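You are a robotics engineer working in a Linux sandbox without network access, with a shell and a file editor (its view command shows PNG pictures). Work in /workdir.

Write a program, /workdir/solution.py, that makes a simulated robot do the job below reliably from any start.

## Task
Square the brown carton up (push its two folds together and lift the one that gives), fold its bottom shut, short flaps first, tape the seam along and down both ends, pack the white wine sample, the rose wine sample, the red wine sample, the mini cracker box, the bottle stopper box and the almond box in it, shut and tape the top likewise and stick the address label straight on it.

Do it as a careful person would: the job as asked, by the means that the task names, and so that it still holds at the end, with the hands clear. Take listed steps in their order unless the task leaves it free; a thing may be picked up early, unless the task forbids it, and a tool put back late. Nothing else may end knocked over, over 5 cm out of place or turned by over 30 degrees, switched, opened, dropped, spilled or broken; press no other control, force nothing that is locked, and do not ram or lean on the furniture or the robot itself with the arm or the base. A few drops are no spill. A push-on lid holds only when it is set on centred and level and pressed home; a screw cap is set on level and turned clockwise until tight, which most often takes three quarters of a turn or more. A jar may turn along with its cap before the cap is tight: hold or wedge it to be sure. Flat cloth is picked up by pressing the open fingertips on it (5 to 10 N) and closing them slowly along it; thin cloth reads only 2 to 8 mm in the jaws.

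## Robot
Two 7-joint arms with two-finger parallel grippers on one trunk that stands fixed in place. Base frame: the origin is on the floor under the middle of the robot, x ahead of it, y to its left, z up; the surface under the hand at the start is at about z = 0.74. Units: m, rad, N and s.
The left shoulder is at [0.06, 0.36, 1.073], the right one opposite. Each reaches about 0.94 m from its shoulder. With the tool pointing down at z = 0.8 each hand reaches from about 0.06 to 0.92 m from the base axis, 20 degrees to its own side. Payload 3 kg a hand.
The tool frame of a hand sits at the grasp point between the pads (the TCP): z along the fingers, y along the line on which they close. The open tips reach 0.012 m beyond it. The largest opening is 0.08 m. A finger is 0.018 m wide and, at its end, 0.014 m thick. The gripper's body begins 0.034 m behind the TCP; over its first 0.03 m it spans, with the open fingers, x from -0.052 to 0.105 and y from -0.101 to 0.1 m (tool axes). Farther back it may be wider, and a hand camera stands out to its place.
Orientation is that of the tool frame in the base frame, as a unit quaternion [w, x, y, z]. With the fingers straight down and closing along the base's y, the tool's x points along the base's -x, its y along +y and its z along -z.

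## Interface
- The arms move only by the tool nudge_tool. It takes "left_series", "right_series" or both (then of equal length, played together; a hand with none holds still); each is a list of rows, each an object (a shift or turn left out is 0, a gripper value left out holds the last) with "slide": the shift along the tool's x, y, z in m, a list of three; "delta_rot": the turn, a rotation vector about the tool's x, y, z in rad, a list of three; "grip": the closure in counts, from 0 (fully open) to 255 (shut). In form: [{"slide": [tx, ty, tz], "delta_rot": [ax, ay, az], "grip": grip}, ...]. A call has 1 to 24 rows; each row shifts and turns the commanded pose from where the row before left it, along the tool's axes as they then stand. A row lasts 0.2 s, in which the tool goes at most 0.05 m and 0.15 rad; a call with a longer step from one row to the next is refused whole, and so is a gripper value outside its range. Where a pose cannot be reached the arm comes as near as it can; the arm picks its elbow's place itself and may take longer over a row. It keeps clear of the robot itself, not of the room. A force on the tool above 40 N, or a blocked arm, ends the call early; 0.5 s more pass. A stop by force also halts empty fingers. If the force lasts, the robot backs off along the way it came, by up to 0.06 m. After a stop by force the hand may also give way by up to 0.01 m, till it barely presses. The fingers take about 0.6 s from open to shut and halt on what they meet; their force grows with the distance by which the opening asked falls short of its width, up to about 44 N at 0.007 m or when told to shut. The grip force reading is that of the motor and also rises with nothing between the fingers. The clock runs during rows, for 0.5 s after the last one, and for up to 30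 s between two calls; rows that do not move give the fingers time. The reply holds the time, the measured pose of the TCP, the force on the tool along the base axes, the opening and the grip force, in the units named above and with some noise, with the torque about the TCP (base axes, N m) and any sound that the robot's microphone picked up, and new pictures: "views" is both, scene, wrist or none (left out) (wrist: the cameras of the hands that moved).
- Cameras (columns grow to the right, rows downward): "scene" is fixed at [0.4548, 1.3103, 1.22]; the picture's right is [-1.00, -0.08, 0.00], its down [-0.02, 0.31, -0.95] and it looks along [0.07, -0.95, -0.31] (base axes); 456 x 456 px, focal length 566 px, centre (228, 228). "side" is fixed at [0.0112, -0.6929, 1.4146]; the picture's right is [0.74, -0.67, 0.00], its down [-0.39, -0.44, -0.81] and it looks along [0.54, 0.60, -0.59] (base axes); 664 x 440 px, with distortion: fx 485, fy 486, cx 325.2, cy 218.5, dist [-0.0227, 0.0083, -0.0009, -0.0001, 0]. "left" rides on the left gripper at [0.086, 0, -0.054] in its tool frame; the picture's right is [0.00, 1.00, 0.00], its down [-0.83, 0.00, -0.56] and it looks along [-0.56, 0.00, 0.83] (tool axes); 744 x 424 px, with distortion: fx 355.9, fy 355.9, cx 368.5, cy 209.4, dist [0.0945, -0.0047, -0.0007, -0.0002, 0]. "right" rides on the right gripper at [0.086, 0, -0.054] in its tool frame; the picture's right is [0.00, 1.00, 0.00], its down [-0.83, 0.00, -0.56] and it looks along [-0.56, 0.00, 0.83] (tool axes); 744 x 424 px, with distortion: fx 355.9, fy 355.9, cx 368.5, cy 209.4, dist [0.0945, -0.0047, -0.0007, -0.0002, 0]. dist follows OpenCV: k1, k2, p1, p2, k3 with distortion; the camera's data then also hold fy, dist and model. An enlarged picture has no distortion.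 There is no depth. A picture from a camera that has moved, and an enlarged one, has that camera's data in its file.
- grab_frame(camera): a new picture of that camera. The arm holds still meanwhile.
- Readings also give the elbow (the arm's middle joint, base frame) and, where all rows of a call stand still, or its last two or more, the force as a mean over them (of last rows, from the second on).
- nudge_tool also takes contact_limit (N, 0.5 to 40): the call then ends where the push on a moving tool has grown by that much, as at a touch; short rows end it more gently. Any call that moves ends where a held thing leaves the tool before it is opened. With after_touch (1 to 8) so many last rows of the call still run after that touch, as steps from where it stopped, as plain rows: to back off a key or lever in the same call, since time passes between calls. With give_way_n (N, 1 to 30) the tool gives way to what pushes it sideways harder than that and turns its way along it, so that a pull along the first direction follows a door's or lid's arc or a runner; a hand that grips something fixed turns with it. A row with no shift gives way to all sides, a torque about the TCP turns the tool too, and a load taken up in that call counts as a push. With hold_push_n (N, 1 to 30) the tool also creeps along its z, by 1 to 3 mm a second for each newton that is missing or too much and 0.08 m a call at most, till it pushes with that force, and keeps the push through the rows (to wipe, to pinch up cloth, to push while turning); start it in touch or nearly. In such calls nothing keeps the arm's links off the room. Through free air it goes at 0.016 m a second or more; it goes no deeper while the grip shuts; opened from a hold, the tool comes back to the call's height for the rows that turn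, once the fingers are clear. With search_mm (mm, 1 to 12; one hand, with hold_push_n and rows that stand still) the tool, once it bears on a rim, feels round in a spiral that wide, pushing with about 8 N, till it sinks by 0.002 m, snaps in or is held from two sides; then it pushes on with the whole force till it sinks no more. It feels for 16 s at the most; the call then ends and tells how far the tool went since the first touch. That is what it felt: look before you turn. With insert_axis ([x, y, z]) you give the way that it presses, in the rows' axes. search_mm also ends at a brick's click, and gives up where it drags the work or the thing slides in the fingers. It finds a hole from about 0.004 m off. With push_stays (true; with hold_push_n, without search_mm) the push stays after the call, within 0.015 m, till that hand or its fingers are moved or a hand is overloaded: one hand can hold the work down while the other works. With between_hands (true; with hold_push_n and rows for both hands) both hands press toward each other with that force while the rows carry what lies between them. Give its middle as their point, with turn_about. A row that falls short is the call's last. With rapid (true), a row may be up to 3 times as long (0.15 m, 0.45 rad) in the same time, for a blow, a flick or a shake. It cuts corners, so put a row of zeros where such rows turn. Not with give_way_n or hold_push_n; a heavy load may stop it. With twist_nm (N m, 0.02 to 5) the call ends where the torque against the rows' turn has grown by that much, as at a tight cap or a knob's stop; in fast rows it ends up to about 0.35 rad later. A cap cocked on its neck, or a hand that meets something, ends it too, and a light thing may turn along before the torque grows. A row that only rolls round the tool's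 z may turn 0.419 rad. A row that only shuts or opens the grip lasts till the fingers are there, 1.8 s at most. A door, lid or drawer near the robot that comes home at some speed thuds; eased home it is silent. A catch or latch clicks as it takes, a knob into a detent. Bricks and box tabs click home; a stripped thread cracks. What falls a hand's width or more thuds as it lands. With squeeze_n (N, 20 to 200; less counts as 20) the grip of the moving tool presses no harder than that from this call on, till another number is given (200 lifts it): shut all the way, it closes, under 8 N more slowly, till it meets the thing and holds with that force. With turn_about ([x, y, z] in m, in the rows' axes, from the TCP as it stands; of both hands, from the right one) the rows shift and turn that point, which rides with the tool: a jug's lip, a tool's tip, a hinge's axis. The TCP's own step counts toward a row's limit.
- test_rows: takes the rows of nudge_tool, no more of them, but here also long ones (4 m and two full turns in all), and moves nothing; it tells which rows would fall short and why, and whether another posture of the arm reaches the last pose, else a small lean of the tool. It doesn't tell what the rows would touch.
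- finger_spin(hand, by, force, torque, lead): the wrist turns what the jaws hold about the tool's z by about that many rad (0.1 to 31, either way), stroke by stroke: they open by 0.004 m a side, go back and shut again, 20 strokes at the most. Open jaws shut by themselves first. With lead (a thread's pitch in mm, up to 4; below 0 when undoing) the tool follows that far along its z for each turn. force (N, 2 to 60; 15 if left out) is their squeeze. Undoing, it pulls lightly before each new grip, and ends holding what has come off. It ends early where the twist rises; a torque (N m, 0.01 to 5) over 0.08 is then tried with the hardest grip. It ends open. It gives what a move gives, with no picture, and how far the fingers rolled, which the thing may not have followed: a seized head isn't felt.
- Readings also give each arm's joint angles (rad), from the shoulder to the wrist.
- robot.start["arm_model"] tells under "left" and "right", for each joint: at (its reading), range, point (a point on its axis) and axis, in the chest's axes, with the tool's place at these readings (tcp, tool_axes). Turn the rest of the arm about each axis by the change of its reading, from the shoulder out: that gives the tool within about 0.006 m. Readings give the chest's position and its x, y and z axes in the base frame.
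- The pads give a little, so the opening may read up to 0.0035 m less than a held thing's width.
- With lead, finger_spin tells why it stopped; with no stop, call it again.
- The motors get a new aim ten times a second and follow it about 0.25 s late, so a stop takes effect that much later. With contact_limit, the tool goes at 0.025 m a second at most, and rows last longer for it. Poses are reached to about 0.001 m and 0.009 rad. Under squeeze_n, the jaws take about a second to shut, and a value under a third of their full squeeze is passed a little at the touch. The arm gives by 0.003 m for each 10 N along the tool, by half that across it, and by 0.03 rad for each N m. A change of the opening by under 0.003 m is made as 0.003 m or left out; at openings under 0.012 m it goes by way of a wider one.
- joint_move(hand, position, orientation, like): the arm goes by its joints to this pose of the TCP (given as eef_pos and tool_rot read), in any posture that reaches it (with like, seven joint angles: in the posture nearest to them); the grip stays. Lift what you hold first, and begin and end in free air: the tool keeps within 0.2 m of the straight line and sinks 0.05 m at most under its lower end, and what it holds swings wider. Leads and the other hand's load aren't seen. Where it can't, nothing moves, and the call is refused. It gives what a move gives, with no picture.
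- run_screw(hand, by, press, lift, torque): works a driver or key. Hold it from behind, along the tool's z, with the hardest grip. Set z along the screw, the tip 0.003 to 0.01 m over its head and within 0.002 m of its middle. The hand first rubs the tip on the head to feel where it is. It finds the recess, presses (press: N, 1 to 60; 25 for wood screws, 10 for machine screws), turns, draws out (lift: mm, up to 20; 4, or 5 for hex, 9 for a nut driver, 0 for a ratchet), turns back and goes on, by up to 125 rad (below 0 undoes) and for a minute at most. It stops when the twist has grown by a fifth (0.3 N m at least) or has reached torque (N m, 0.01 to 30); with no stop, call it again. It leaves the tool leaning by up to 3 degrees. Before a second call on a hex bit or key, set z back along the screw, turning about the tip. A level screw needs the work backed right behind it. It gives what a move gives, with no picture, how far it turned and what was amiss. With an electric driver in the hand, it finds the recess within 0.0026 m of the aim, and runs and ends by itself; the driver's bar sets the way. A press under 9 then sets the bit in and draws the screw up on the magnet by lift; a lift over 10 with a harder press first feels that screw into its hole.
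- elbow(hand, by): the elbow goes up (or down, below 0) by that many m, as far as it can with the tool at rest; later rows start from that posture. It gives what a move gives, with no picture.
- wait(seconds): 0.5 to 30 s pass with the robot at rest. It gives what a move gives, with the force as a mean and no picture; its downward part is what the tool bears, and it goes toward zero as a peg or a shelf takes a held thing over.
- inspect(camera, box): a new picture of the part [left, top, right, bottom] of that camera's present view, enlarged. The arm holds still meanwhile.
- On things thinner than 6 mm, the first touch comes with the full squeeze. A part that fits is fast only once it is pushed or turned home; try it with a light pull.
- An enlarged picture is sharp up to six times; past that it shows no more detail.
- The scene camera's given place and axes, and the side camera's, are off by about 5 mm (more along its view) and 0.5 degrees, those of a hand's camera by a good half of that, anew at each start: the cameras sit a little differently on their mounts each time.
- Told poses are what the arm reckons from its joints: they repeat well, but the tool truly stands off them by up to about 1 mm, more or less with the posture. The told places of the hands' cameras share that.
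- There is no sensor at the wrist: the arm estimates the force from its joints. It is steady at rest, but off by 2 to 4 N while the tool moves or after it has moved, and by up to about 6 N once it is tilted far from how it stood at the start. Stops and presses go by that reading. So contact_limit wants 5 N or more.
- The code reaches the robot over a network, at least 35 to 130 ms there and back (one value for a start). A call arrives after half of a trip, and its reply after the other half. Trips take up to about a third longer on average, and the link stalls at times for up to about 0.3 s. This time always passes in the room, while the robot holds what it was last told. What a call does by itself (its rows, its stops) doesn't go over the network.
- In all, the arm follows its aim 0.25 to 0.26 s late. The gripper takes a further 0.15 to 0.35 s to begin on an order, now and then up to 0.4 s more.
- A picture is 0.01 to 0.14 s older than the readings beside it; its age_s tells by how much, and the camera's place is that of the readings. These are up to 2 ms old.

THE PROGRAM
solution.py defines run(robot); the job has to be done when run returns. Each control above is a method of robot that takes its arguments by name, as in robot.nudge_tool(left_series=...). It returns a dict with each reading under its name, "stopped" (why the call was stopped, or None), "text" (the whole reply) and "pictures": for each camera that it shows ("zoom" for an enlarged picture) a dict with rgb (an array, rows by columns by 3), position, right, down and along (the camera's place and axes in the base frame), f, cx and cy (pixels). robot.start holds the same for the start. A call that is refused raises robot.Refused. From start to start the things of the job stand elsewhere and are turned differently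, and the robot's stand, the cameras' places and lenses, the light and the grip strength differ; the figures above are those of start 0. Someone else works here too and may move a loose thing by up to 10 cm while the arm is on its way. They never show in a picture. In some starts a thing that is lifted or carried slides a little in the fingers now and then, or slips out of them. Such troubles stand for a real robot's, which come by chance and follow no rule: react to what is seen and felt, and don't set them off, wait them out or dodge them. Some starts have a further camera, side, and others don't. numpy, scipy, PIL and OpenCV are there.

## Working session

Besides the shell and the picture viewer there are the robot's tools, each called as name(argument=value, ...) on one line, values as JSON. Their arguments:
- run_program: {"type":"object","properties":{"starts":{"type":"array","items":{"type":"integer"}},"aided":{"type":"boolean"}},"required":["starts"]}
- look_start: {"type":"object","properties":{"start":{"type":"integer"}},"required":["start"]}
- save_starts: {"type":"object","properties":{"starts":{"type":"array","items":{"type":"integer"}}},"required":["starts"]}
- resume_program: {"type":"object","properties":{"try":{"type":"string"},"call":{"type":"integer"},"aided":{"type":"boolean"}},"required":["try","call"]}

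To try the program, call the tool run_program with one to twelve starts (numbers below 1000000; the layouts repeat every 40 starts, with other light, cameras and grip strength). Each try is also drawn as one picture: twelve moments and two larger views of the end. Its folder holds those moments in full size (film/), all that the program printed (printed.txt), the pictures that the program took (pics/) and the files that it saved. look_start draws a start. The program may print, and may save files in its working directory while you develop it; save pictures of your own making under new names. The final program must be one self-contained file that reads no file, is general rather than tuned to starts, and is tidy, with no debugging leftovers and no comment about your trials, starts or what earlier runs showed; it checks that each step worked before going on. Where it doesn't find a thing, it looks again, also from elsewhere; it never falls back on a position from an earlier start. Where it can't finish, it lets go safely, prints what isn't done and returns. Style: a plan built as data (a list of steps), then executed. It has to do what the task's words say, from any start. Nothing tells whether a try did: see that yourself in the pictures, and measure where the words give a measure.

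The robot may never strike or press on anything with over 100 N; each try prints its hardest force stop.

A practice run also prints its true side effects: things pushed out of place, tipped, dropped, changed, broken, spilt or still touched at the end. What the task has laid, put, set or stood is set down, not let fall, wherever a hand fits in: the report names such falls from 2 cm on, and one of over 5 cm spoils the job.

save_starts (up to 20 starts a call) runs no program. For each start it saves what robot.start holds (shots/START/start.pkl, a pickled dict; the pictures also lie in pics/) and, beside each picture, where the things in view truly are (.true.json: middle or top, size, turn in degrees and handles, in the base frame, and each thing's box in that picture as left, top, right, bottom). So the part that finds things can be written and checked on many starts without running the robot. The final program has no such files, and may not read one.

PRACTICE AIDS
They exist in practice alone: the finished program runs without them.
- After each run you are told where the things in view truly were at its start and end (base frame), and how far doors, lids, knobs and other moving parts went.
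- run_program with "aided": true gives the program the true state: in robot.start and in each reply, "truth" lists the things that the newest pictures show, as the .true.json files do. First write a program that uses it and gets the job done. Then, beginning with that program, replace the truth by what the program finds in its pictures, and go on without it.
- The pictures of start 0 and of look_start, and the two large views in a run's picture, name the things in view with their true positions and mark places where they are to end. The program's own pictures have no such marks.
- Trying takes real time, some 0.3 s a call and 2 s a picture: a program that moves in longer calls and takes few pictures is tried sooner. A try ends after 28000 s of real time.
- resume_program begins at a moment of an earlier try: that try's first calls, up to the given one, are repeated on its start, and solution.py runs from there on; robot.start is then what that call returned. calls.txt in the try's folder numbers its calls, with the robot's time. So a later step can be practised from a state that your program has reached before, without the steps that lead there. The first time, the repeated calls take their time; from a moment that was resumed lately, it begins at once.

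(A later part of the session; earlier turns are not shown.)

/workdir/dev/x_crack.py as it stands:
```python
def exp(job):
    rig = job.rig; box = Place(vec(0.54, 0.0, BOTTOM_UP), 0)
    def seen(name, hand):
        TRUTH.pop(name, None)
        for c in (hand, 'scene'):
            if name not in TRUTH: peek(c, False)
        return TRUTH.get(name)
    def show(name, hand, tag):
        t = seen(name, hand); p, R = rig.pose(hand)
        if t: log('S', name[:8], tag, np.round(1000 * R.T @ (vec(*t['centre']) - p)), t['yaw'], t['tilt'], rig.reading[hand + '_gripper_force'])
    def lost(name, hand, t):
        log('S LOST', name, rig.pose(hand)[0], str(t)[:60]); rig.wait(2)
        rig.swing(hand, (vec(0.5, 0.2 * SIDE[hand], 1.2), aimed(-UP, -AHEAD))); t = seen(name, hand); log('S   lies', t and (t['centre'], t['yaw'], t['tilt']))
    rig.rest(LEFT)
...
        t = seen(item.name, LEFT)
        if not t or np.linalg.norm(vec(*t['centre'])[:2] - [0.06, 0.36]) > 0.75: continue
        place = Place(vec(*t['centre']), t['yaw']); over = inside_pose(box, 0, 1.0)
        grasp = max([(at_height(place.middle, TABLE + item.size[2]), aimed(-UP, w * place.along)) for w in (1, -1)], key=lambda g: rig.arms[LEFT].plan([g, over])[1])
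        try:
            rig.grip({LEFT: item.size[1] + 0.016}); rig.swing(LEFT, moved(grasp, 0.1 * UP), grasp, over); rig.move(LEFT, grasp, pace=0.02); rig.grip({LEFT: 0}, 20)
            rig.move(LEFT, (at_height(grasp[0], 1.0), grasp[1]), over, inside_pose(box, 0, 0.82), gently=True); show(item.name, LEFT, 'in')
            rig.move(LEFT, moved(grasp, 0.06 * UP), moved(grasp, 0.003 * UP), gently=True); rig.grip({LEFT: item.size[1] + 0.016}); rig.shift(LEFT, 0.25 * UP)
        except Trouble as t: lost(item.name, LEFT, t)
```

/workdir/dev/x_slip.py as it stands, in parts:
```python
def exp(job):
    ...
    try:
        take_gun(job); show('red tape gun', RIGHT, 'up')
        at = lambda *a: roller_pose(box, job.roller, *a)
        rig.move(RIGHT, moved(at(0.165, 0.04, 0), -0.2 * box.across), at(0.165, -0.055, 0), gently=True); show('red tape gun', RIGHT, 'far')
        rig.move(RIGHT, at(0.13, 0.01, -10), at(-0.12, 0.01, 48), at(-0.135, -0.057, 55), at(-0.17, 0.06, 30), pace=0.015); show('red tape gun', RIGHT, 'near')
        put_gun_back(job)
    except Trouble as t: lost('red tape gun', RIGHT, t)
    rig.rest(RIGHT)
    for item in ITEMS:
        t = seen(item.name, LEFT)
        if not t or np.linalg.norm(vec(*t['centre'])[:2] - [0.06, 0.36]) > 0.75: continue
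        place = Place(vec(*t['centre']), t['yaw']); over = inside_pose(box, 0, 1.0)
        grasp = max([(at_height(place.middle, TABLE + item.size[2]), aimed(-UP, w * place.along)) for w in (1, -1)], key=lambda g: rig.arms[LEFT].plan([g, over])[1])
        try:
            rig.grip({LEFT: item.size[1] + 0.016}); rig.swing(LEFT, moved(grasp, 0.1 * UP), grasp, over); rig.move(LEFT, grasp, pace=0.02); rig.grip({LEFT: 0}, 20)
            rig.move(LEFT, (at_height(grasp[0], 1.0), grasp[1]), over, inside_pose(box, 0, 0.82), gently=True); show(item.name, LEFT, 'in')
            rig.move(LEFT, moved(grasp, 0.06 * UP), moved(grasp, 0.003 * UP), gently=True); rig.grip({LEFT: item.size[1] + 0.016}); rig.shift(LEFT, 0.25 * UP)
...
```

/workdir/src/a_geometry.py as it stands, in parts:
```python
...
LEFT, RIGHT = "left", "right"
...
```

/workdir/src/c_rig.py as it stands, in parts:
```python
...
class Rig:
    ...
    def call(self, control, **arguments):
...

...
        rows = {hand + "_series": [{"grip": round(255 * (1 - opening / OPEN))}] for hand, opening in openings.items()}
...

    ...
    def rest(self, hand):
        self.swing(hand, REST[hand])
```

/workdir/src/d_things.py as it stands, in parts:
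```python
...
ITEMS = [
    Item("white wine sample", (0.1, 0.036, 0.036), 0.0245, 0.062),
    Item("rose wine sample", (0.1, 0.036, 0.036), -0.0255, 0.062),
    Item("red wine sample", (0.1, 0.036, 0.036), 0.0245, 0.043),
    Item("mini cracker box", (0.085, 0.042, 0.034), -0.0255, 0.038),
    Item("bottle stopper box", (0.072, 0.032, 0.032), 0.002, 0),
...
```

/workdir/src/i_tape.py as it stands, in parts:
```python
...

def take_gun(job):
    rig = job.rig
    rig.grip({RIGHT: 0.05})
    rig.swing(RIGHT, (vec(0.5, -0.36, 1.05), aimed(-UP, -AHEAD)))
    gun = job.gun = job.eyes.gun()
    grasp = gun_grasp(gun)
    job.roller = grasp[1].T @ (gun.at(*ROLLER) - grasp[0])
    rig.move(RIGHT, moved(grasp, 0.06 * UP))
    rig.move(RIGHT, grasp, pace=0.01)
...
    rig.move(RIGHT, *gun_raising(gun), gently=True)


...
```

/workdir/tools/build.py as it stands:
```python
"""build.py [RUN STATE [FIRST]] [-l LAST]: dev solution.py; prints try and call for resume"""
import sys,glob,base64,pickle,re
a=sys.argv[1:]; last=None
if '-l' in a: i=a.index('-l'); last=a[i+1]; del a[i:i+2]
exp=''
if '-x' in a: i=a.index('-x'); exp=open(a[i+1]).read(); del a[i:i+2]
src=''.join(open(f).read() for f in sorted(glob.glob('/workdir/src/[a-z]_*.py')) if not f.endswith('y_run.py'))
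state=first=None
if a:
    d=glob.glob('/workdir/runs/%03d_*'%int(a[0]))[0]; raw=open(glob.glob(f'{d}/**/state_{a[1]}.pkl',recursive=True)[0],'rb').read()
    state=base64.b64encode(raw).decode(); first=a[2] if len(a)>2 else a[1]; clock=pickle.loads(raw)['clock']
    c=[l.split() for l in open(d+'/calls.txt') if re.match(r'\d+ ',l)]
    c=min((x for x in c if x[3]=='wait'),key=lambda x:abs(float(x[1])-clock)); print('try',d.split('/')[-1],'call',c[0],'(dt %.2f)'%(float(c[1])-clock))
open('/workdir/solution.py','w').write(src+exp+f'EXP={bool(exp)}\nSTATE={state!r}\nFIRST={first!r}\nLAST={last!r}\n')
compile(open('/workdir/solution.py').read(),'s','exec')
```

run_program(starts=[43,55,59,62,63,58,56,40], aided=true)

```text
start 43: the program ran to its end; ended at 156 s after 76 calls; force stops 0; side effects: none; picture: runs/051_start43/film.png
truly, at the start (base frame, m): brown carton middle [0.574, 0.198, 0.742], turned -85.0 degrees; white wine sample middle [0.407, 0.44, 0.758], turned -103.0 degrees; brown carton inside top [0.529, 0.195, 0.828], turned -85.0 degrees; rose wine sample middle [0.773, 0.521, 0.758], turned 79.0 degrees; red wine sample middle [0.584, 0.409, 0.758], turned 122.0 degrees; mini cracker box middle [0.739, 0.39, 0.757], turned 109.0 degrees; bottle stopper box middle [0.624, 0.545, 0.756], turned -175.0 degrees; almond box middle [0.81, 0.28, 0.755], turned -96.0 degrees; address label middle [0.654, -0.342, 0.815], turned -85.0 degrees; brown carton back wall middle [0.588, 0.029, 0.752], turned to 178.0 degrees (shut 90.0, open 0.0); brown carton right wall middle [0.591, -0.006, 0.745], turned to 2.0 degrees (shut 90.0, open 0.0); brown carton left bottom flap middle [0.481, 0.226, 0.749], turned to 0.0 degrees (shut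 90.0, open 0.0); brown carton back top flap middle [0.681, 0.037, 0.752], turned to 0.0 degrees (shut 90.0, open 0.0); brown carton right top flap middle [0.68, 0.002, 0.745], turned to -0.0 degrees (shut 90.0, open 0.0); red tape gun middle [0.625, -0.188, 0.769], turned 5.0 degrees; brown carton back bottom flap middle [0.494, 0.021, 0.752], turned to 0.0 degrees (shut 90.0, open 0.0)
truly, at the end (base frame, m): brown carton middle [0.574, 0.198, 0.742], turned -85.0 degrees; white wine sample middle [0.409, 0.442, 0.758], turned -103.0 degrees; brown carton inside top [0.529, 0.195, 0.828], turned -85.0 degrees; rose wine sample middle [0.771, 0.523, 0.758], turned 79.0 degrees; red wine sample middle [0.583, 0.409, 0.758], turned 122.0 degrees; mini cracker box middle [0.74, 0.39, 0.757], turned 109.0 degrees; bottle stopper box middle [0.622, 0.546, 0.756], turned -175.0 degrees; almond box middle [0.81, 0.28, 0.755], turned -96.0 degrees; address label middle [0.654, -0.342, 0.815], turned -85.0 degrees; brown carton left top flap middle [0.66, 0.241, 0.749], turned to 0.0 degrees (shut 90.0, open 0.0); brown carton left wall middle [0.571, 0.233, 0.749], turned to 2.0 degrees (shut 90.0, open 0.0); brown carton front top flap middle [0.667, 0.206, 0.742], turned to 0.0 degrees (shut 90.0, open 0.0); brown carton left bottom flap middle [0.481, 0.226, 0.749], turned to 0.0 degrees (shut 90.0, open 0.0)
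truly, parts that move: brown carton back wall turns from 90 (shut) to 0 (open) degrees: 178 at the start, 178 to 178 on the way, 178 at the end; brown carton right wall turns from 90 (shut) to 0 (open) degrees: 2 at the start, 2 to 2 on the way, 2 at the end; brown carton left bottom flap turns from 90 (shut) to 0 (open) degrees: 0 at the start, 0 to 0 on the way, 0 at the end; brown carton back top flap turns from 90 (shut) to 0 (open) degrees: 0 at the start, 0 to 0 on the way, 0 at the end; brown carton right top flap turns from 90 (shut) to 0 (open) degrees: -0 at the start, -0 to -0 on the way, -0 at the end; brown carton back bottom flap turns from 90 (shut) to 0 (open) degrees: 0 at the start, 0 to 0 on the way, 0 at the end; brown carton right bottom flap turns from 90 (shut) to 0 (open) degrees: -0 at the start, -0 to -0 on the way, -0 at the end; brown carton front top flap turns from 90 (shut) to 0 (open) degrees: 0 at the start, 0 to 0 on the way, 0 at the end

start 55: the program ran to its end; ended at 168 s after 75 calls; force stops 1, the hardest at 68 N; side effects: none; picture: runs/051_start55/film.png
truly, at the start (base frame, m): brown carton middle [0.613, 0.117, 0.742], turned -82.0 degrees; white wine sample middle [0.49, 0.296, 0.758], turned 11.0 degrees; brown carton inside top [0.569, 0.111, 0.828], turned -82.0 degrees; rose wine sample middle [0.807, 0.249, 0.758], turned 35.0 degrees; red wine sample middle [0.683, 0.446, 0.758], turned -13.0 degrees; mini cracker box middle [0.595, 0.316, 0.757], turned -96.0 degrees; bottle stopper box middle [0.794, 0.415, 0.756], turned -1.0 degrees; almond box middle [0.461, 0.364, 0.755], turned -24.0 degrees; address label middle [0.727, -0.417, 0.815], turned -82.0 degrees; brown carton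 back bottom flap middle [0.545, -0.065, 0.752], turned to 0.0 degrees (shut 90.0, open 0.0); brown carton right bottom flap middle [0.554, -0.099, 0.745], turned to -0.0 degrees (shut 90.0, open 0.0); brown carton left bottom flap middle [0.519, 0.139, 0.749], turned to 0.0 degrees (shut 90.0, open 0.0); brown carton front bottom flap middle [0.52, 0.103, 0.742], turned to 0.0 degrees (shut 90.0, open 0.0); brown carton back wall middle [0.638, -0.051, 0.752], turned to 178.0 degrees (shut 90.0, open 0.0); brown carton left wall middle [0.608, 0.152, 0.749], turned to 2.0 degrees (shut 90.0, open 0.0); brown carton right wall middle [0.643, -0.086, 0.745], turned to 2.0 degrees (shut 90.0, open 0.0)
truly, at the end (base frame, m): white wine sample middle [0.49, 0.296, 0.758], turned 11.0 degrees; brown carton inside top [0.569, 0.111, 0.828], turned -82.0 degrees; rose wine sample middle [0.807, 0.249, 0.758], turned 35.0 degrees; red wine sample middle [0.685, 0.446, 0.758], turned -13.0 degrees; mini cracker box middle [0.595, 0.316, 0.757], turned -96.0 degrees; bottle stopper box middle [0.793, 0.416, 0.756], turned -1.0 degrees; almond box middle [0.462, 0.366, 0.755], turned -24.0 degrees; address label middle [0.727, -0.417, 0.815], turned -82.0 degrees; brown carton left bottom flap middle [0.519, 0.139, 0.749], turned to 0.0 degrees (shut 90.0, open 0.0); brown carton left wall middle [0.608, 0.152, 0.749], turned to 2.0 degrees (shut 90.0, open 0.0); brown carton front bottom flap middle [0.52, 0.103, 0.742], turned to 0.0 degrees (shut 90.0, open 0.0); brown carton left top flap middle [0.697, 0.165, 0.749], turned to 0.0 degrees (shut 90.0, open 0.0); brown carton front top flap middle [0.706, 0.131, 0.742], turned to 0.0 degrees (shut 90.0, open 0.0)
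truly, parts that move: brown carton back bottom flap turns from 90 (shut) to 0 (open) degrees: 0 at the start, 0 to 0 on the way, 0 at the end; brown carton right bottom flap turns from 90 (shut) to 0 (open) degrees: -0 at the start, -0 to -0 on the way, -0 at the end; brown carton left bottom flap turns from 90 (shut) to 0 (open) degrees: 0 at the start, 0 to 0 on the way, 0 at the end; brown carton front bottom flap turns from 90 (shut) to 0 (open) degrees: 0 at the start, 0 to 0 on the way, 0 at the end; brown carton back wall turns from 90 (shut) to 0 (open) degrees: 178 at the start, 178 to 178 on the way, 178 at the end; brown carton left wall turns from 90 (shut) to 0 (open) degrees: 2 at the start, 2 to 2 on the way, 2 at the end; brown carton right wall turns from 90 (shut) to 0 (open) degrees: 2 at the start, 2 to 2 on the way, 2 at the end; brown carton right top flap turns from 90 (shut) to 0 (open) degrees: -0 at the start, -0 to -0 on the way, -0 at the end

start 59: the program ran to its end; ended at 184 s after 87 calls; force stops 0; side effects: none; picture: runs/051_start59/film.png
truly, at the start (base frame, m): brown carton middle [0.577, 0.131, 0.742], turned -87.0 degrees; white wine sample middle [0.433, 0.336, 0.758], turned -139.0 degrees; brown carton inside top [0.533, 0.129, 0.828], turned -87.0 degrees; rose wine sample middle [0.567, 0.332, 0.758], turned 28.0 degrees; red wine sample middle [0.656, 0.547, 0.758], turned -166.0 degrees; mini cracker box middle [0.461, 0.537, 0.757], turned 100.0 degrees; bottle stopper box middle [0.725, 0.36, 0.756], turned -32.0 degrees; almond box middle [0.767, 0.228, 0.755], turned -41.0 degrees; address label middle [0.606, -0.435, 0.815], turned -114.0 degrees; brown carton back wall middle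 [0.586, -0.039, 0.752], turned to 178.0 degrees (shut 90.0, open 0.0); brown carton back bottom flap middle [0.492, -0.043, 0.752], turned to 0.0 degrees (shut 90.0, open 0.0); brown carton right bottom flap middle [0.498, -0.078, 0.745], turned to -0.0 degrees (shut 90.0, open 0.0); brown carton left bottom flap middle [0.486, 0.161, 0.749], turned to 0.0 degrees (shut 90.0, open 0.0); brown carton back top flap middle [0.68, -0.034, 0.752], turned to 0.0 degrees (shut 90.0, open 0.0); brown carton front bottom flap middle [0.484, 0.126, 0.742], turned to 0.0 degrees (shut 90.0, open 0.0); brown carton left wall middle [0.575, 0.166, 0.749], turned to 2.0 degrees (shut 90.0, open 0.0)
truly, at the end (base frame, m): brown carton middle [0.577, 0.131, 0.742], turned -87.0 degrees; white wine sample middle [0.434, 0.337, 0.758], turned -139.0 degrees; brown carton inside top [0.533, 0.129, 0.828], turned -87.0 degrees; rose wine sample middle [0.565, 0.332, 0.758], turned 28.0 degrees; red wine sample middle [0.657, 0.547, 0.758], turned -166.0 degrees; mini cracker box middle [0.464, 0.473, 0.757], turned 100.0 degrees; bottle stopper box middle [0.724, 0.36, 0.756], turned -32.0 degrees; almond box middle [0.766, 0.229, 0.755], turned -41.0 degrees; address label middle [0.606, -0.435, 0.815], turned -114.0 degrees; brown carton left top flap middle [0.665, 0.171, 0.749], turned to 0.0 degrees (shut 90.0, open 0.0); brown carton front top flap middle [0.671, 0.136, 0.742], turned to 0.0 degrees (shut 90.0, open 0.0); brown carton left wall middle [0.575, 0.166, 0.749], turned to 2.0 degrees (shut 90.0, open 0.0); brown carton back top flap middle [0.68, -0.034, 0.752], turned to 0.0 degrees (shut 90.0, open 0.0); carton leaflet middle [0.903, -0.084, 0.873], turned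 -109.0 degrees; brown carton left bottom flap middle [0.486, 0.161, 0.749], turned to 0.0 degrees (shut 90.0, open 0.0); brown carton front bottom flap middle [0.484, 0.126, 0.742], turned to 0.0 degrees (shut 90.0, open 0.0)
truly, parts that move: brown carton back wall turns from 90 (shut) to 0 (open) degrees: 178 at the start, 178 to 178 on the way, 178 at the end; brown carton back bottom flap turns from 90 (shut) to 0 (open) degrees: 0 at the start, 0 to 0 on the way, 0 at the end; brown carton right bottom flap turns from 90 (shut) to 0 (open) degrees: -0 at the start, -0 to -0 on the way, -0 at the end; brown carton left bottom flap turns from 90 (shut) to 0 (open) degrees: 0 at the start, 0 to 0 on the way, 0 at the end; brown carton back top flap turns from 90 (shut) to 0 (open) degrees: 0 at the start, 0 to 0 on the way, 0 at the end; brown carton front bottom flap turns from 90 (shut) to 0 (open) degrees: 0 at the start, 0 to 0 on the way, 0 at the end; brown carton left wall turns from 90 (shut) to 0 (open) degrees: 2 at the start, 2 to 2 on the way, 2 at the end; brown carton right wall turns from 90 (shut) to 0 (open) degrees: 2 at the start, 2 to 2 on the way, 2 at the end

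start 62: the program ran to its end; ended at 188 s after 87 calls; force stops 0; side effects: parcel crackers broken; picture: runs/051_start62/film.png
truly, at the start (base frame, m): brown carton middle [0.464, 0.164, 0.742], turned -72.0 degrees; white wine sample middle [0.445, 0.414, 0.758], turned -19.0 degrees; brown carton inside top [0.422, 0.15, 0.828], turned -72.0 degrees; rose wine sample middle [0.68, 0.177, 0.758], turned -76.0 degrees; red wine sample middle [0.693, 0.539, 0.758], turned -42.0 degrees; mini cracker box middle [0.46, 0.502, 0.757], turned 16.0 degrees; bottle stopper box middle [0.571, 0.591, 0.756], turned -99.0 degrees; almond box middle [0.565, 0.39, 0.755], turned 150.0 degrees; address label middle [0.66, -0.342, 0.815], turned -79.0 degrees; brown carton back wall middle [0.516, 0.002, 0.752], turned to 178.0 degrees (shut 90.0, open 0.0); brown carton back bottom flap middle [0.427, -0.027, 0.752], turned to 0.0 degrees (shut 90.0, open 0.0); brown carton right wall middle [0.527, -0.031, 0.745], turned to 2.0 degrees (shut 90.0, open 0.0); brown carton right bottom flap middle [0.442, -0.059, 0.745], turned to -0.0 degrees (shut 90.0, open 0.0); brown carton back top flap middle [0.606, 0.031, 0.752], turned to 0.0 degrees (shut 90.0, open 0.0); brown carton front bottom flap middle [0.375, 0.135, 0.742], turned to 0.0 degrees (shut 90.0, open 0.0); brown carton left wall middle [0.453, 0.197, 0.749], turned to 2.0 degrees (shut 90.0, open 0.0)
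truly, at the end (base frame, m): brown carton middle [0.464, 0.164, 0.742], turned -72.0 degrees; white wine sample middle [0.444, 0.414, 0.758], turned -19.0 degrees; brown carton inside top [0.422, 0.15, 0.828], turned -72.0 degrees; rose wine sample middle [0.68, 0.177, 0.758], turned -76.0 degrees; red wine sample middle [0.693, 0.539, 0.758], turned -42.0 degrees; mini cracker box middle [0.461, 0.502, 0.757], turned 16.0 degrees; bottle stopper box middle [0.571, 0.591, 0.756], turned -99.0 degrees; almond box middle [0.565, 0.39, 0.755], turned 150.0 degrees; address label middle [0.66, -0.342, 0.815], turned -79.0 degrees; brown carton left top flap middle [0.539, 0.225, 0.749], turned to 0.0 degrees (shut 90.0, open 0.0); brown carton front top flap middle [0.553, 0.193, 0.742], turned to 0.0 degrees (shut 90.0, open 0.0); brown carton left wall middle [0.453, 0.197, 0.749], turned to 2.0 degrees (shut 90.0, open 0.0); brown carton left bottom flap middle [0.368, 0.17, 0.749], turned to 0.0 degrees (shut 90.0, open 0.0); brown carton front bottom flap middle [0.375, 0.135, 0.742], turned to 0.0 degrees (shut 90.0, open 0.0)
truly, parts that move: brown carton back wall turns from 90 (shut) to 0 (open) degrees: 178 at the start, 178 to 178 on the way, 178 at the end; brown carton back bottom flap turns from 90 (shut) to 0 (open) degrees: 0 at the start, 0 to 0 on the way, 0 at the end; brown carton right wall turns from 90 (shut) to 0 (open) degrees: 2 at the start, 2 to 2 on the way, 2 at the end; brown carton right bottom flap turns from 90 (shut) to 0 (open) degrees: -0 at the start, -0 to -0 on the way, -0 at the end; brown carton back top flap turns from 90 (shut) to 0 (open) degrees: 0 at the start, 0 to 0 on the way, 0 at the end; brown carton front bottom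 flap turns from 90 (shut) to 0 (open) degrees: 0 at the start, 0 to 0 on the way, 0 at the end; brown carton left wall turns from 90 (shut) to 0 (open) degrees: 2 at the start, 2 to 2 on the way, 2 at the end; brown carton right top flap turns from 90 (shut) to 0 (open) degrees: -0 at the start, -0 to -0 on the way, -0 at the end

start 63: the program ran to its end; ended at 198 s after 89 calls; force stops 0; side effects: parcel crackers broken; picture: runs/051_start63/film.png
truly, at the start (base frame, m): brown carton middle [0.469, 0.124, 0.742], turned -75.0 degrees; white wine sample middle [0.455, 0.308, 0.758], turned 18.0 degrees; brown carton inside top [0.426, 0.112, 0.828], turned -75.0 degrees; rose wine sample middle [0.529, 0.456, 0.758], turned 132.0 degrees; red wine sample middle [0.729, 0.253, 0.758], turned -144.0 degrees; mini cracker box middle [0.382, 0.459, 0.757], turned -34.0 degrees; bottle stopper box middle [0.637, 0.439, 0.756], turned 94.0 degrees; almond box middle [0.7, 0.35, 0.755], turned -103.0 degrees; address label middle [0.563, -0.432, 0.815], turned -61.0 degrees; brown carton back wall middle [0.513, -0.04, 0.752], turned to 178.0 degrees (shut 90.0, open 0.0); brown carton back bottom flap middle [0.423, -0.065, 0.752], turned to 0.0 degrees (shut 90.0, open 0.0); brown carton right wall middle [0.523, -0.074, 0.745], turned to 2.0 degrees (shut 90.0, open 0.0); brown carton back top flap middle [0.604, -0.016, 0.752], turned to 0.0 degrees (shut 90.0, open 0.0); brown carton left wall middle [0.46, 0.158, 0.749], turned to 2.0 degrees (shut 90.0, open 0.0); brown carton right bottom flap middle [0.436, -0.098, 0.745], turned to -0.0 degrees (shut 90.0, open 0.0); brown carton front bottom flap middle [0.379, 0.099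, 0.742], turned to 0.0 degrees (shut 90.0, open 0.0)
truly, at the end (base frame, m): brown carton middle [0.469, 0.124, 0.742], turned -75.0 degrees; white wine sample middle [0.455, 0.307, 0.758], turned 18.0 degrees; brown carton inside top [0.426, 0.112, 0.828], turned -75.0 degrees; rose wine sample middle [0.53, 0.456, 0.758], turned 132.0 degrees; red wine sample middle [0.728, 0.253, 0.758], turned -144.0 degrees; mini cracker box middle [0.384, 0.459, 0.757], turned -34.0 degrees; bottle stopper box middle [0.636, 0.439, 0.756], turned 94.0 degrees; almond box middle [0.7, 0.35, 0.755], turned -103.0 degrees; address label middle [0.563, -0.432, 0.815], turned -61.0 degrees; brown carton left top flap middle [0.547, 0.181, 0.749], turned to 0.0 degrees (shut 90.0, open 0.0); brown carton front top flap middle [0.56, 0.148, 0.742], turned to 0.0 degrees (shut 90.0, open 0.0); carton leaflet middle [0.951, 0.13, 0.873], turned -84.0 degrees; label feeder middle [0.586, -0.419, 0.777], turned -61.0 degrees; brown carton left wall middle [0.46, 0.158, 0.749], turned to 2.0 degrees (shut 90.0, open 0.0)
truly, parts that move: brown carton back wall turns from 90 (shut) to 0 (open) degrees: 178 at the start, 178 to 178 on the way, 178 at the end; brown carton back bottom flap turns from 90 (shut) to 0 (open) degrees: 0 at the start, 0 to 0 on the way, 0 at the end; brown carton right wall turns from 90 (shut) to 0 (open) degrees: 2 at the start, 2 to 2 on the way, 2 at the end; brown carton back top flap turns from 90 (shut) to 0 (open) degrees: 0 at the start, 0 to 0 on the way, 0 at the end; brown carton left wall turns from 90 (shut) to 0 (open) degrees: 2 at the start, 2 to 2 on the way, 2 at the end; brown carton right bottom flap turns from 90 (shut) to 0 (open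) degrees: -0 at the start, -0 to -0 on the way, -0 at the end; brown carton front bottom flap turns from 90 (shut) to 0 (open) degrees: 0 at the start, 0 to 0 on the way, 0 at the end; brown carton right top flap turns from 90 (shut) to 0 (open) degrees: -0 at the start, -0 to -0 on the way, -0 at the end

start 58: the program ran to its end; ended at 140 s after 68 calls; force stops 0; side effects: none; picture: runs/051_start58/film.png
truly, at the start (base frame, m): brown carton middle [0.561, 0.073, 0.742], turned -80.0 degrees; white wine sample middle [0.515, 0.255, 0.758], turned 168.0 degrees; brown carton inside top [0.518, 0.066, 0.828], turned -80.0 degrees; rose wine sample middle [0.797, 0.03, 0.758], turned -12.0 degrees; red wine sample middle [0.754, 0.193, 0.758], turned -116.0 degrees; mini cracker box middle [0.545, 0.393, 0.757], turned 21.0 degrees; bottle stopper box middle [0.789, 0.359, 0.756], turned -11.0 degrees; almond box middle [0.855, 0.271, 0.755], turned -54.0 degrees; address label middle [0.658, -0.566, 0.815], turned -108.0 degrees; brown carton back bottom flap middle [0.498, -0.11, 0.752], turned to 0.0 degrees (shut 90.0, open 0.0); brown carton right bottom flap middle [0.508, -0.144, 0.745], turned to -0.0 degrees (shut 90.0, open 0.0); brown carton back wall middle [0.591, -0.094, 0.752], turned to 178.0 degrees (shut 90.0, open 0.0); brown carton right wall middle [0.597, -0.129, 0.745], turned to 2.0 degrees (shut 90.0, open 0.0); brown carton front bottom flap middle [0.469, 0.057, 0.742], turned to 0.0 degrees (shut 90.0, open 0.0); brown carton left bottom flap middle [0.467, 0.092, 0.749], turned to 0.0 degrees (shut 90.0, open 0.0); brown carton left wall middle [0.555, 0.108, 0.749], turned to 2.0 degrees (shut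 90.0, open 0.0)
truly, at the end (base frame, m): brown carton middle [0.561, 0.073, 0.742], turned -80.0 degrees; white wine sample middle [0.516, 0.255, 0.758], turned 168.0 degrees; brown carton inside top [0.518, 0.066, 0.828], turned -80.0 degrees; rose wine sample middle [0.797, 0.03, 0.758], turned -12.0 degrees; red wine sample middle [0.753, 0.193, 0.758], turned -116.0 degrees; mini cracker box middle [0.612, 0.411, 0.757], turned 20.0 degrees; bottle stopper box middle [0.79, 0.359, 0.756], turned -11.0 degrees; almond box middle [0.855, 0.271, 0.755], turned -54.0 degrees; address label middle [0.658, -0.566, 0.815], turned -108.0 degrees; brown carton left top flap middle [0.644, 0.123, 0.749], turned to 0.0 degrees (shut 90.0, open 0.0); brown carton front top flap middle [0.654, 0.089, 0.742], turned to 0.0 degrees (shut 90.0, open 0.0); brown carton left wall middle [0.555, 0.108, 0.749], turned to 2.0 degrees (shut 90.0, open 0.0)
truly, parts that move: brown carton back bottom flap turns from 90 (shut) to 0 (open) degrees: 0 at the start, 0 to 0 on the way, 0 at the end; brown carton right bottom flap turns from 90 (shut) to 0 (open) degrees: -0 at the start, -0 to -0 on the way, -0 at the end; brown carton back wall turns from 90 (shut) to 0 (open) degrees: 178 at the start, 178 to 178 on the way, 178 at the end; brown carton right wall turns from 90 (shut) to 0 (open) degrees: 2 at the start, 2 to 2 on the way, 2 at the end; brown carton front bottom flap turns from 90 (shut) to 0 (open) degrees: 0 at the start, 0 to 0 on the way, 0 at the end; brown carton left bottom flap turns from 90 (shut) to 0 (open) degrees: 0 at the start, 0 to 0 on the way, 0 at the end; brown carton left wall turns from 90 (shut) to 0 (open) degrees: 2 at the start, 2 to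 2 on the way, 2 at the end; brown carton right top flap turns from 90 (shut) to 0 (open) degrees: -0 at the start, -0 to -0 on the way, -0 at the end

start 56: the program ran to its end; ended at 169 s after 82 calls; force stops 0; side effects: none; picture: runs/051_start56/film.png
truly, at the start (base frame, m): brown carton middle [0.501, 0.098, 0.742], turned -88.0 degrees; white wine sample middle [0.402, 0.272, 0.758], turned -129.0 degrees; brown carton inside top [0.456, 0.097, 0.828], turned -88.0 degrees; rose wine sample middle [0.474, 0.468, 0.758], turned -44.0 degrees; red wine sample middle [0.742, 0.32, 0.758], turned -12.0 degrees; mini cracker box middle [0.34, 0.404, 0.757], turned -63.0 degrees; bottle stopper box middle [0.481, 0.262, 0.756], turned 91.0 degrees; almond box middle [0.669, 0.414, 0.755], turned -38.0 degrees; address label middle [0.552, -0.445, 0.815], turned -88.0 degrees; brown carton back top flap middle [0.6, -0.068, 0.752], turned to 0.0 degrees (shut 90.0, open 0.0); brown carton back wall middle [0.506, -0.071, 0.752], turned to 178.0 degrees (shut 90.0, open 0.0); brown carton right top flap middle [0.597, -0.104, 0.745], turned to -0.0 degrees (shut 90.0, open 0.0); brown carton front top flap middle [0.594, 0.101, 0.742], turned to 0.0 degrees (shut 90.0, open 0.0); brown carton left top flap middle [0.589, 0.136, 0.749], turned to 0.0 degrees (shut 90.0, open 0.0); brown carton right wall middle [0.507, -0.107, 0.745], turned to 2.0 degrees (shut 90.0, open 0.0); brown carton left wall middle [0.5, 0.134, 0.749], turned to 2.0 degrees (shut 90.0, open 0.0)
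truly, at the end (base frame, m): brown carton middle [0.501, 0.098, 0.742], turned -88.0 degrees; white wine sample middle [0.402, 0.272, 0.758], turned -129.0 degrees; brown carton inside top [0.456, 0.097, 0.828], turned -88.0 degrees; rose wine sample middle [0.474, 0.468, 0.758], turned -44.0 degrees; red wine sample middle [0.743, 0.319, 0.758], turned -12.0 degrees; mini cracker box middle [0.34, 0.404, 0.757], turned -63.0 degrees; bottle stopper box middle [0.481, 0.263, 0.756], turned 91.0 degrees; almond box middle [0.669, 0.413, 0.755], turned -38.0 degrees; address label middle [0.552, -0.445, 0.815], turned -88.0 degrees; label feeder middle [0.578, -0.444, 0.777], turned -88.0 degrees; brown carton left top flap middle [0.589, 0.136, 0.749], turned to 0.0 degrees (shut 90.0, open 0.0); brown carton front top flap middle [0.594, 0.101, 0.742], turned to 0.0 degrees (shut 90.0, open 0.0); brown carton left wall middle [0.5, 0.134, 0.749], turned to 2.0 degrees (shut 90.0, open 0.0); red tape gun middle [0.532, -0.291, 0.769], turned 2.0 degrees
truly, parts that move: brown carton back top flap turns from 90 (shut) to 0 (open) degrees: 0 at the start, 0 to 0 on the way, 0 at the end; brown carton back wall turns from 90 (shut) to 0 (open) degrees: 178 at the start, 178 to 178 on the way, 178 at the end; brown carton right top flap turns from 90 (shut) to 0 (open) degrees: -0 at the start, -0 to -0 on the way, -0 at the end; brown carton front top flap turns from 90 (shut) to 0 (open) degrees: 0 at the start, 0 to 0 on the way, 0 at the end; brown carton left top flap turns from 90 (shut) to 0 (open) degrees: 0 at the start, 0 to 0 on the way, 0 at the end; brown carton right wall turns from 90 (shut) to 0 (open) degrees: 2 at the start, 2 to 2 on the way, 2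 at the end; brown carton left wall turns from 90 (shut) to 0 (open) degrees: 2 at the start, 2 to 2 on the way, 2 at the end; brown carton right bottom flap turns from 90 (shut) to 0 (open) degrees: -0 at the start, -0 to -0 on the way, -0 at the end

start 40: the program ran to its end; ended at 164 s after 77 calls; force stops 0; side effects: none; picture: runs/051_start40/film.png
truly, at the start (base frame, m): brown carton middle [0.475, 0.147, 0.742], turned -84.0 degrees; white wine sample middle [0.634, 0.31, 0.758], turned -8.0 degrees; brown carton inside top [0.431, 0.142, 0.828], turned -84.0 degrees; rose wine sample middle [0.698, 0.016, 0.758], turned 163.0 degrees; red wine sample middle [0.795, 0.149, 0.758], turned -98.0 degrees; mini cracker box middle [0.629, 0.478, 0.757], turned -26.0 degrees; bottle stopper box middle [0.515, 0.422, 0.756], turned 83.0 degrees; almond box middle [0.8, 0.382, 0.755], turned 174.0 degrees; address label middle [0.429, -0.456, 0.815], turned -63.0 degrees; brown carton back top flap middle [0.585, -0.013, 0.752], turned to 0.0 degrees (shut 90.0, open 0.0); brown carton back wall middle [0.492, -0.023, 0.752], turned to 178.0 degrees (shut 90.0, open 0.0); brown carton left bottom flap middle [0.382, 0.173, 0.749], turned to 0.0 degrees (shut 90.0, open 0.0); brown carton left wall middle [0.472, 0.181, 0.749], turned to 2.0 degrees (shut 90.0, open 0.0); brown carton back bottom flap middle [0.399, -0.032, 0.752], turned to 0.0 degrees (shut 90.0, open 0.0); red tape gun middle [0.553, -0.257, 0.769], turned 6.0 degrees; brown carton front top flap middle [0.569, 0.156, 0.742], turned to 0.0 degrees (shut 90.0, open 0.0)
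truly, at the end (base frame, m): brown carton middle [0.475, 0.147, 0.742], turned -84.0 degrees; white wine sample middle [0.634, 0.311, 0.758], turned -8.0 degrees; brown carton inside top [0.431, 0.142, 0.828], turned -84.0 degrees; rose wine sample middle [0.698, 0.016, 0.758], turned 162.0 degrees; red wine sample middle [0.795, 0.149, 0.758], turned -98.0 degrees; mini cracker box middle [0.628, 0.479, 0.757], turned -26.0 degrees; bottle stopper box middle [0.514, 0.422, 0.756], turned 83.0 degrees; almond box middle [0.797, 0.384, 0.755], turned 174.0 degrees; address label middle [0.429, -0.456, 0.815], turned -63.0 degrees; label feeder middle [0.452, -0.445, 0.777], turned -63.0 degrees; brown carton left top flap middle [0.561, 0.19, 0.749], turned to 0.0 degrees (shut 90.0, open 0.0); brown carton front top flap middle [0.569, 0.156, 0.742], turned to 0.0 degrees (shut 90.0, open 0.0)
truly, parts that move: brown carton back top flap turns from 90 (shut) to 0 (open) degrees: 0 at the start, 0 to 0 on the way, 0 at the end; brown carton back wall turns from 90 (shut) to 0 (open) degrees: 178 at the start, 178 to 178 on the way, 178 at the end; brown carton left bottom flap turns from 90 (shut) to 0 (open) degrees: 0 at the start, 0 to 0 on the way, 0 at the end; brown carton left wall turns from 90 (shut) to 0 (open) degrees: 2 at the start, 2 to 2 on the way, 2 at the end; brown carton back bottom flap turns from 90 (shut) to 0 (open) degrees: 0 at the start, 0 to 0 on the way, 0 at the end; brown carton front top flap turns from 90 (shut) to 0 (open) degrees: 0 at the start, 0 to 0 on the way, 0 at the end; brown carton left top flap turns from 90 (shut) to 0 (open) degrees: 0 at the start, 0 to 0 on the way, 0 at the end; brown carton right wall turns from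 90 (shut) to 0 (open) degrees: 2 at the start, 2 to 2 on the way, 2 at the end
```

```bash
cd /workdir && for d in runs/051*; do echo $d; grep -E '^S|Error|Trouble' $d/log.txt | cut -c1-130; done
```

```text
runs/051_start40
S red tape up [-35.  17.  13.] 6.0 90 33.9
S red tape far [-36.  17.  13.] -12.0 90 33.5
S red tape near [-36.  17.  13.] 0.0 90 33.8
S white wi in [ 1.  1. 18.] 90.0 0 17.3
S rose win in [ 1.  0. 18.] 90.0 0 20.0
S mini cra in [-0.  0. 16.] 90.0 0 18.0
S bottle s in [-0.  0. 16.] 90.0 0 20.0
S almond b in [ 1.  0. 15.] 90.0 0 18.1
runs/051_start43
S red tape up [-35.  17.  15.] 6.0 90 21.8
S red tape far [-34.  18.  14.] 73.0 91 22.2
S red tape near [-35.  17.  15.] 2.0 91 21.8
S white wi in [ 1. -0. 18.] -90.0 0 22.1
S rose win in [ 1.  1. 19.] 90.0 0 22.0
S red wine in [-1. -1. 20.] 90.0 0 22.1
S mini cra in [-1. -0. 18.] 90.0 0 18.7
S bottle s in [-0. -0. 16.] 90.0 0 21.9
runs/051_start55
S red tape up [-36.  17.  15.] 8.0 90 39.8
S red tape far [-43.  18.  14.] -65.0 89 38.7
S red tape near [-41.  18.  14.] -2.0 89 39.2
S LOST white wine sample [0.4908 0.2958 0.782 ] stopped in row 5 (left hand): the force on the tool passed i
S   lies ([0.49, 0.296, 0.758], 11.0, 0)
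S red wine in [ 1.  0. 18.] 91.0 0 17.9
S mini cra in [ 0. -0. 17.] 90.0 0 18.4
S bottle s in [-0.  0. 16.] 90.0 0 17.5
S almond b in [ 0.  0. 15.] -90.0 0 18.7
runs/051_start56
S red tape up [-36.  17.  14.] 2.0 90 32.6
S red tape far [-35.  17.  14.] -7.0 90 32.9
S red tape near [-36.  17.  14.] 0.0 90 32.8
S white wi in [-0. -0. 17.] -90.0 0 17.2
S rose win in [-0. -0. 17.] -90.0 0 17.4
S red wine in [-1. -1. 17.] 90.0 0 17.1
S LOST mini cracker box [0.7432 0.3201 1.0286] joint_move was refused: it found no way there; nothing moved
S   lies ([0.34, 0.404, 0.757], -63.0, 0)
S bottle s in [ 1.  0. 16.] 90.0 0 18.0
S almond b in [-1. -0. 15.] -90.0 0 17.9
runs/051_start58
S red tape up [-37.  17.  15.] -11.0 90 21.9
S red tape far [-36.  17.  15.] 42.0 90 21.8
S red tape near [-37.  17.  15.] 1.0 90 22.3
S white wi in [-1. -0. 18.] 90.0 0 21.9
S red wine in [ 0.  0. 17.] 90.0 0 21.8
S mini cra in [437.  73.  62.] 20.0 0 17.6
S bottle s in [ 1. -0. 16.] 90.0 0 22.0
runs/051_start59
S red tape up [-37.  17.  14.] -5.0 90 39.9
S red tape far [-38.  18.  14.] 53.0 90 40.8
S red tape near [-37.  16.  14.] 0.0 90 39.9
S white wi in [ 1. -0. 18.] -90.0 0 16.9
S rose win in [-1. -0. 18.] 90.0 0 18.0
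S red wine in [-1. -1. 18.] 90.0 0 18.7
S mini cra in [499. -75.  64.] 100.0 0 31.1
S bottle s in [-1. -0. 16.] 90.0 0 17.9
S almond b in [ 0. -0. 19.] 90.0 0 18.7
runs/051_start62
S red tape up [-36.  18.  14.] 18.0 90 32.3
S red tape far [-35.  17.  14.] 4.0 90 33.2
S red tape near [-36.  17.  13.] 0.0 90 33.0
S white wi in [-0. -0. 18.] -90.0 0 19.1
S rose win in [ 0.  0. 19.] -90.0 0 19.1
S red wine in [-0.  0. 17.] -90.0 0 18.9
S mini cra in [-0. -1. 17.] 90.0 0 17.1
S bottle s in [-1. -0. 16.] 90.0 0 17.4
S almond b in [-0.  0. 15.] 90.0 0 19.4
runs/051_start63
S red tape up [-36.  17.  13.] 2.0 90 31.3
S red tape far [-35.  18.  12.] 13.0 90 31.7
S red tape near [-37.  18.  13.] 0.0 90 31.8
S white wi in [-1. -0. 18.] -90.0 1 18.7
S rose win in [-1. -0. 19.] 90.0 0 18.5
S red wine in [ 0.  0. 19.] 90.0 0 18.4
S mini cra in [-0.  0. 17.] 90.0 0 17.3
S bottle s in [-0. -0. 15.] 90.0 0 18.4
S almond b in [-1. -0. 16.] 91.0 0 18.4
```

```bash
cd /workdir
python3 - <<'E'
s=open('/workdir/src/c_rig.py').read()
s=s.replace('''    def grip(self, openings, squeeze=200):
        """Opens or shuts hands, given as {hand: opening}."""''','''    def grip(self, openings, squeeze=None):
        """Opens or shuts hands, given as {hand: opening}; a squeeze holds until the next one is given."""''')
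s=s.replace('''self.call("nudge_tool", squeeze_n=squeeze, **rows)''','''self.call("nudge_tool", **rows, **({"squeeze_n": squeeze} if squeeze else {}))''')
open('/workdir/src/c_rig.py','w').write(s)
s=open('/workdir/src/i_tape.py').read()
s=s.replace("rig.grip({RIGHT: 0})","rig.grip({RIGHT: 0}, squeeze=200)")
open('/workdir/src/i_tape.py','w').write(s)
s=open('/workdir/dev/x_slip.py').read()
i=s.index("    try:\n        take_gun"); j=s.index("    for item in ITEMS")
open('/workdir/dev/x_crack.py','w').write((s[:i]+s[j:]).replace("for item in ITEMS:","for item in [ITEMS[3]] * 3:"))
E
python3 tools/build.py -x dev/x_crack.py
```

```text
(no output)
```

run_program(starts=[62], aided=true)

```text
start 62: the program ran to its end; ended at 17 s after 9 calls; force stops 1, the hardest at 67 N; side effects: parcel crackers broken; parcel crackers is still touched; picture: runs/052_start62/film.png
truly, at the start (base frame, m): brown carton middle [0.464, 0.164, 0.742], turned -72.0 degrees; white wine sample middle [0.445, 0.414, 0.758], turned -19.0 degrees; brown carton inside top [0.422, 0.15, 0.828], turned -72.0 degrees; rose wine sample middle [0.68, 0.177, 0.758], turned -76.0 degrees; red wine sample middle [0.693, 0.539, 0.758], turned -42.0 degrees; mini cracker box middle [0.46, 0.502, 0.757], turned 16.0 degrees; bottle stopper box middle [0.571, 0.591, 0.756], turned -99.0 degrees; almond box middle [0.565, 0.39, 0.755], turned 150.0 degrees; address label middle [0.66, -0.342, 0.815], turned -79.0 degrees; brown carton back wall middle [0.516, 0.002, 0.752], turned to 178.0 degrees (shut 90.0, open 0.0); brown carton back bottom flap middle [0.427, -0.027, 0.752], turned to 0.0 degrees (shut 90.0, open 0.0); brown carton right wall middle [0.527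, -0.031, 0.745], turned to 2.0 degrees (shut 90.0, open 0.0); brown carton right bottom flap middle [0.442, -0.059, 0.745], turned to -0.0 degrees (shut 90.0, open 0.0); brown carton back top flap middle [0.606, 0.031, 0.752], turned to 0.0 degrees (shut 90.0, open 0.0); brown carton front bottom flap middle [0.375, 0.135, 0.742], turned to 0.0 degrees (shut 90.0, open 0.0); brown carton left wall middle [0.453, 0.197, 0.749], turned to 2.0 degrees (shut 90.0, open 0.0)
truly, at the end (base frame, m): brown carton middle [0.464, 0.164, 0.742], turned -72.0 degrees; white wine sample middle [0.445, 0.414, 0.758], turned -19.0 degrees; brown carton inside top [0.422, 0.15, 0.828], turned -72.0 degrees; rose wine sample middle [0.68, 0.177, 0.758], turned -76.0 degrees; red wine sample middle [0.693, 0.539, 0.758], turned -42.0 degrees; mini cracker box middle [0.519, 0.152, 0.982], turned 67.0 degrees; bottle stopper box middle [0.571, 0.591, 0.756], turned -99.0 degrees; almond box middle [0.565, 0.39, 0.755], turned 150.0 degrees; address label middle [0.66, -0.342, 0.815], turned -79.0 degrees; brown carton left top flap middle [0.539, 0.225, 0.749], turned to 0.0 degrees (shut 90.0, open 0.0); brown carton front top flap middle [0.553, 0.193, 0.742], turned to 0.0 degrees (shut 90.0, open 0.0); brown carton left wall middle [0.453, 0.197, 0.749], turned to 2.0 degrees (shut 90.0, open 0.0); brown carton back wall middle [0.516, 0.002, 0.752], turned to 178.0 degrees (shut 90.0, open 0.0); brown carton back bottom flap middle [0.427, -0.027, 0.752], turned to 0.0 degrees (shut 90.0, open 0.0); brown carton right wall middle [0.527, -0.031, 0.745], turned to 2.0 degrees (shut 90.0, open 0.0); brown carton right bottom flap middle [0.442, -0.059, 0.745], turned to -0.0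 degrees (shut 90.0, open 0.0)
truly, parts that move: brown carton back wall turns from 90 (shut) to 0 (open) degrees: 178 at the start, 178 to 178 on the way, 178 at the end; brown carton back bottom flap turns from 90 (shut) to 0 (open) degrees: 0 at the start, 0 to 0 on the way, 0 at the end; brown carton right wall turns from 90 (shut) to 0 (open) degrees: 2 at the start, 2 to 2 on the way, 2 at the end; brown carton right bottom flap turns from 90 (shut) to 0 (open) degrees: -0 at the start, -0 to -0 on the way, -0 at the end; brown carton back top flap turns from 90 (shut) to 0 (open) degrees: 0 at the start, 0 to 0 on the way, 0 at the end; brown carton front bottom flap turns from 90 (shut) to 0 (open) degrees: 0 at the start, 0 to 0 on the way, 0 at the end; brown carton left wall turns from 90 (shut) to 0 (open) degrees: 2 at the start, 2 to 2 on the way, 2 at the end; brown carton left top flap turns from 90 (shut) to 0 (open) degrees: 0 at the start, 0 to 0 on the way, 0 at the end
```

```bash
cd /workdir && grep -E '^S|Error|Trouble' runs/052*/log.txt | cut -c1-130; python3 tools/build.py -l shorts2
```

```text
S LOST mini cracker box [0.5188 0.15   0.9991] stopped in row 18 (right hand): the force on the tool passed
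    raise Trouble(f"{control} was refused: {refusal}") from None
<run_path>.Trouble: joint_move was refused: it found no way there; nothing moved
```

run_program(starts=[43], aided=true)

```text
start 43: the program ran to its end; ended at 518 s after 312 calls; force stops 0; side effects: none; picture: runs/053_start43/film.png
truly, at the start (base frame, m): brown carton middle [0.574, 0.198, 0.742], turned -85.0 degrees; white wine sample middle [0.407, 0.44, 0.758], turned -103.0 degrees; brown carton inside top [0.529, 0.195, 0.828], turned -85.0 degrees; rose wine sample middle [0.773, 0.521, 0.758], turned 79.0 degrees; red wine sample middle [0.584, 0.409, 0.758], turned 122.0 degrees; mini cracker box middle [0.739, 0.39, 0.757], turned 109.0 degrees; bottle stopper box middle [0.624, 0.545, 0.756], turned -175.0 degrees; almond box middle [0.81, 0.28, 0.755], turned -96.0 degrees; address label middle [0.654, -0.342, 0.815], turned -85.0 degrees; brown carton back wall middle [0.588, 0.029, 0.752], turned to 178.0 degrees (shut 90.0, open 0.0); brown carton right wall middle [0.591, -0.006, 0.745], turned to 2.0 degrees (shut 90.0, open 0.0); brown carton left bottom flap middle [0.481, 0.226, 0.749], turned to 0.0 degrees (shut 90.0, open 0.0); brown carton back top flap middle [0.681, 0.037, 0.752], turned to 0.0 degrees (shut 90.0, open 0.0); brown carton right top flap middle [0.68, 0.002, 0.745], turned to -0.0 degrees (shut 90.0, open 0.0); red tape gun middle [0.625, -0.188, 0.769], turned 5.0 degrees; brown carton back bottom flap middle [0.494, 0.021, 0.752], turned to 0.0 degrees (shut 90.0, open 0.0)
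truly, at the end (base frame, m): brown carton middle [0.573, 0.108, 0.793], turned 0.0 degrees; white wine sample middle [0.671, -0.004, 0.765], turned -90.0 degrees; brown carton inside top [0.573, 0.021, 0.748], turned 0.0 degrees; rose wine sample middle [0.477, -0.005, 0.765], turned 90.0 degrees; red wine sample middle [0.635, -0.006, 0.765], turned 90.0 degrees; mini cracker box middle [0.515, -0.005, 0.764], turned 90.0 degrees; bottle stopper box middle [0.576, -0.006, 0.76], turned 90.0 degrees; almond box middle [0.574, -0.005, 0.79], turned 90.0 degrees; address label middle [0.654, -0.342, 0.815], turned -85.0 degrees; brown carton back top flap middle [0.574, -0.065, 0.886], turned to 0.9 degrees (shut 90.0, open 0.0); brown carton front top flap middle [0.573, 0.108, 0.886], turned to 0.6 degrees (shut 90.0, open 0.0); brown carton left top flap middle [0.451, 0.021, 0.882], turned to -0.9 degrees (shut 90.0, open 0.0); brown carton right top flap middle [0.696, 0.021, 0.882], turned to 0.0 degrees (shut 90.0, open 0.0); brown carton back wall middle [0.574, -0.066, 0.792], turned to 90.3 degrees (shut 90.0, open 0.0); brown carton left wall middle [0.452, 0.021, 0.792], turned to 89.7 degrees (shut 90.0, open 0.0); brown carton right wall middle [0.696, 0.021, 0.792], turned to 89.7 degrees (shut 90.0, open 0.0)
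truly, parts that move: brown carton back wall turns from 90 (shut) to 0 (open) degrees: 178 at the start, 45.7 to 178 on the way, 90.3 at the end; brown carton right wall turns from 90 (shut) to 0 (open) degrees: 2 at the start, 2 to 134.3 on the way, 89.7 at the end; brown carton left bottom flap turns from 90 (shut) to 0 (open) degrees: 0 at the start, 0 to 121.9 on the way, 89.7 at the end; brown carton back top flap turns from 90 (shut) to 0 (open) degrees: 0 at the start, -0.1 to 1.5 on the way, 0.9 at the end; brown carton right top flap turns from 90 (shut) to 0 (open) degrees: -0 at the start, -0 to -0 on the way, 0 at the end; brown carton back bottom flap turns from 90 (shut) to 0 (open) degrees: 0 at the start, -2.8 to 90.3 on the way, 89.9 at the end; brown carton right bottom flap turns from 90 (shut) to 0 (open) degrees: -0 at the start, -0 to 119 on the way, 89.7 at the end; brown carton left wall turns from 90 (shut) to 0 (open) degrees: 2 at the start, 2 to 113 on the way, 89.7 at the end
```

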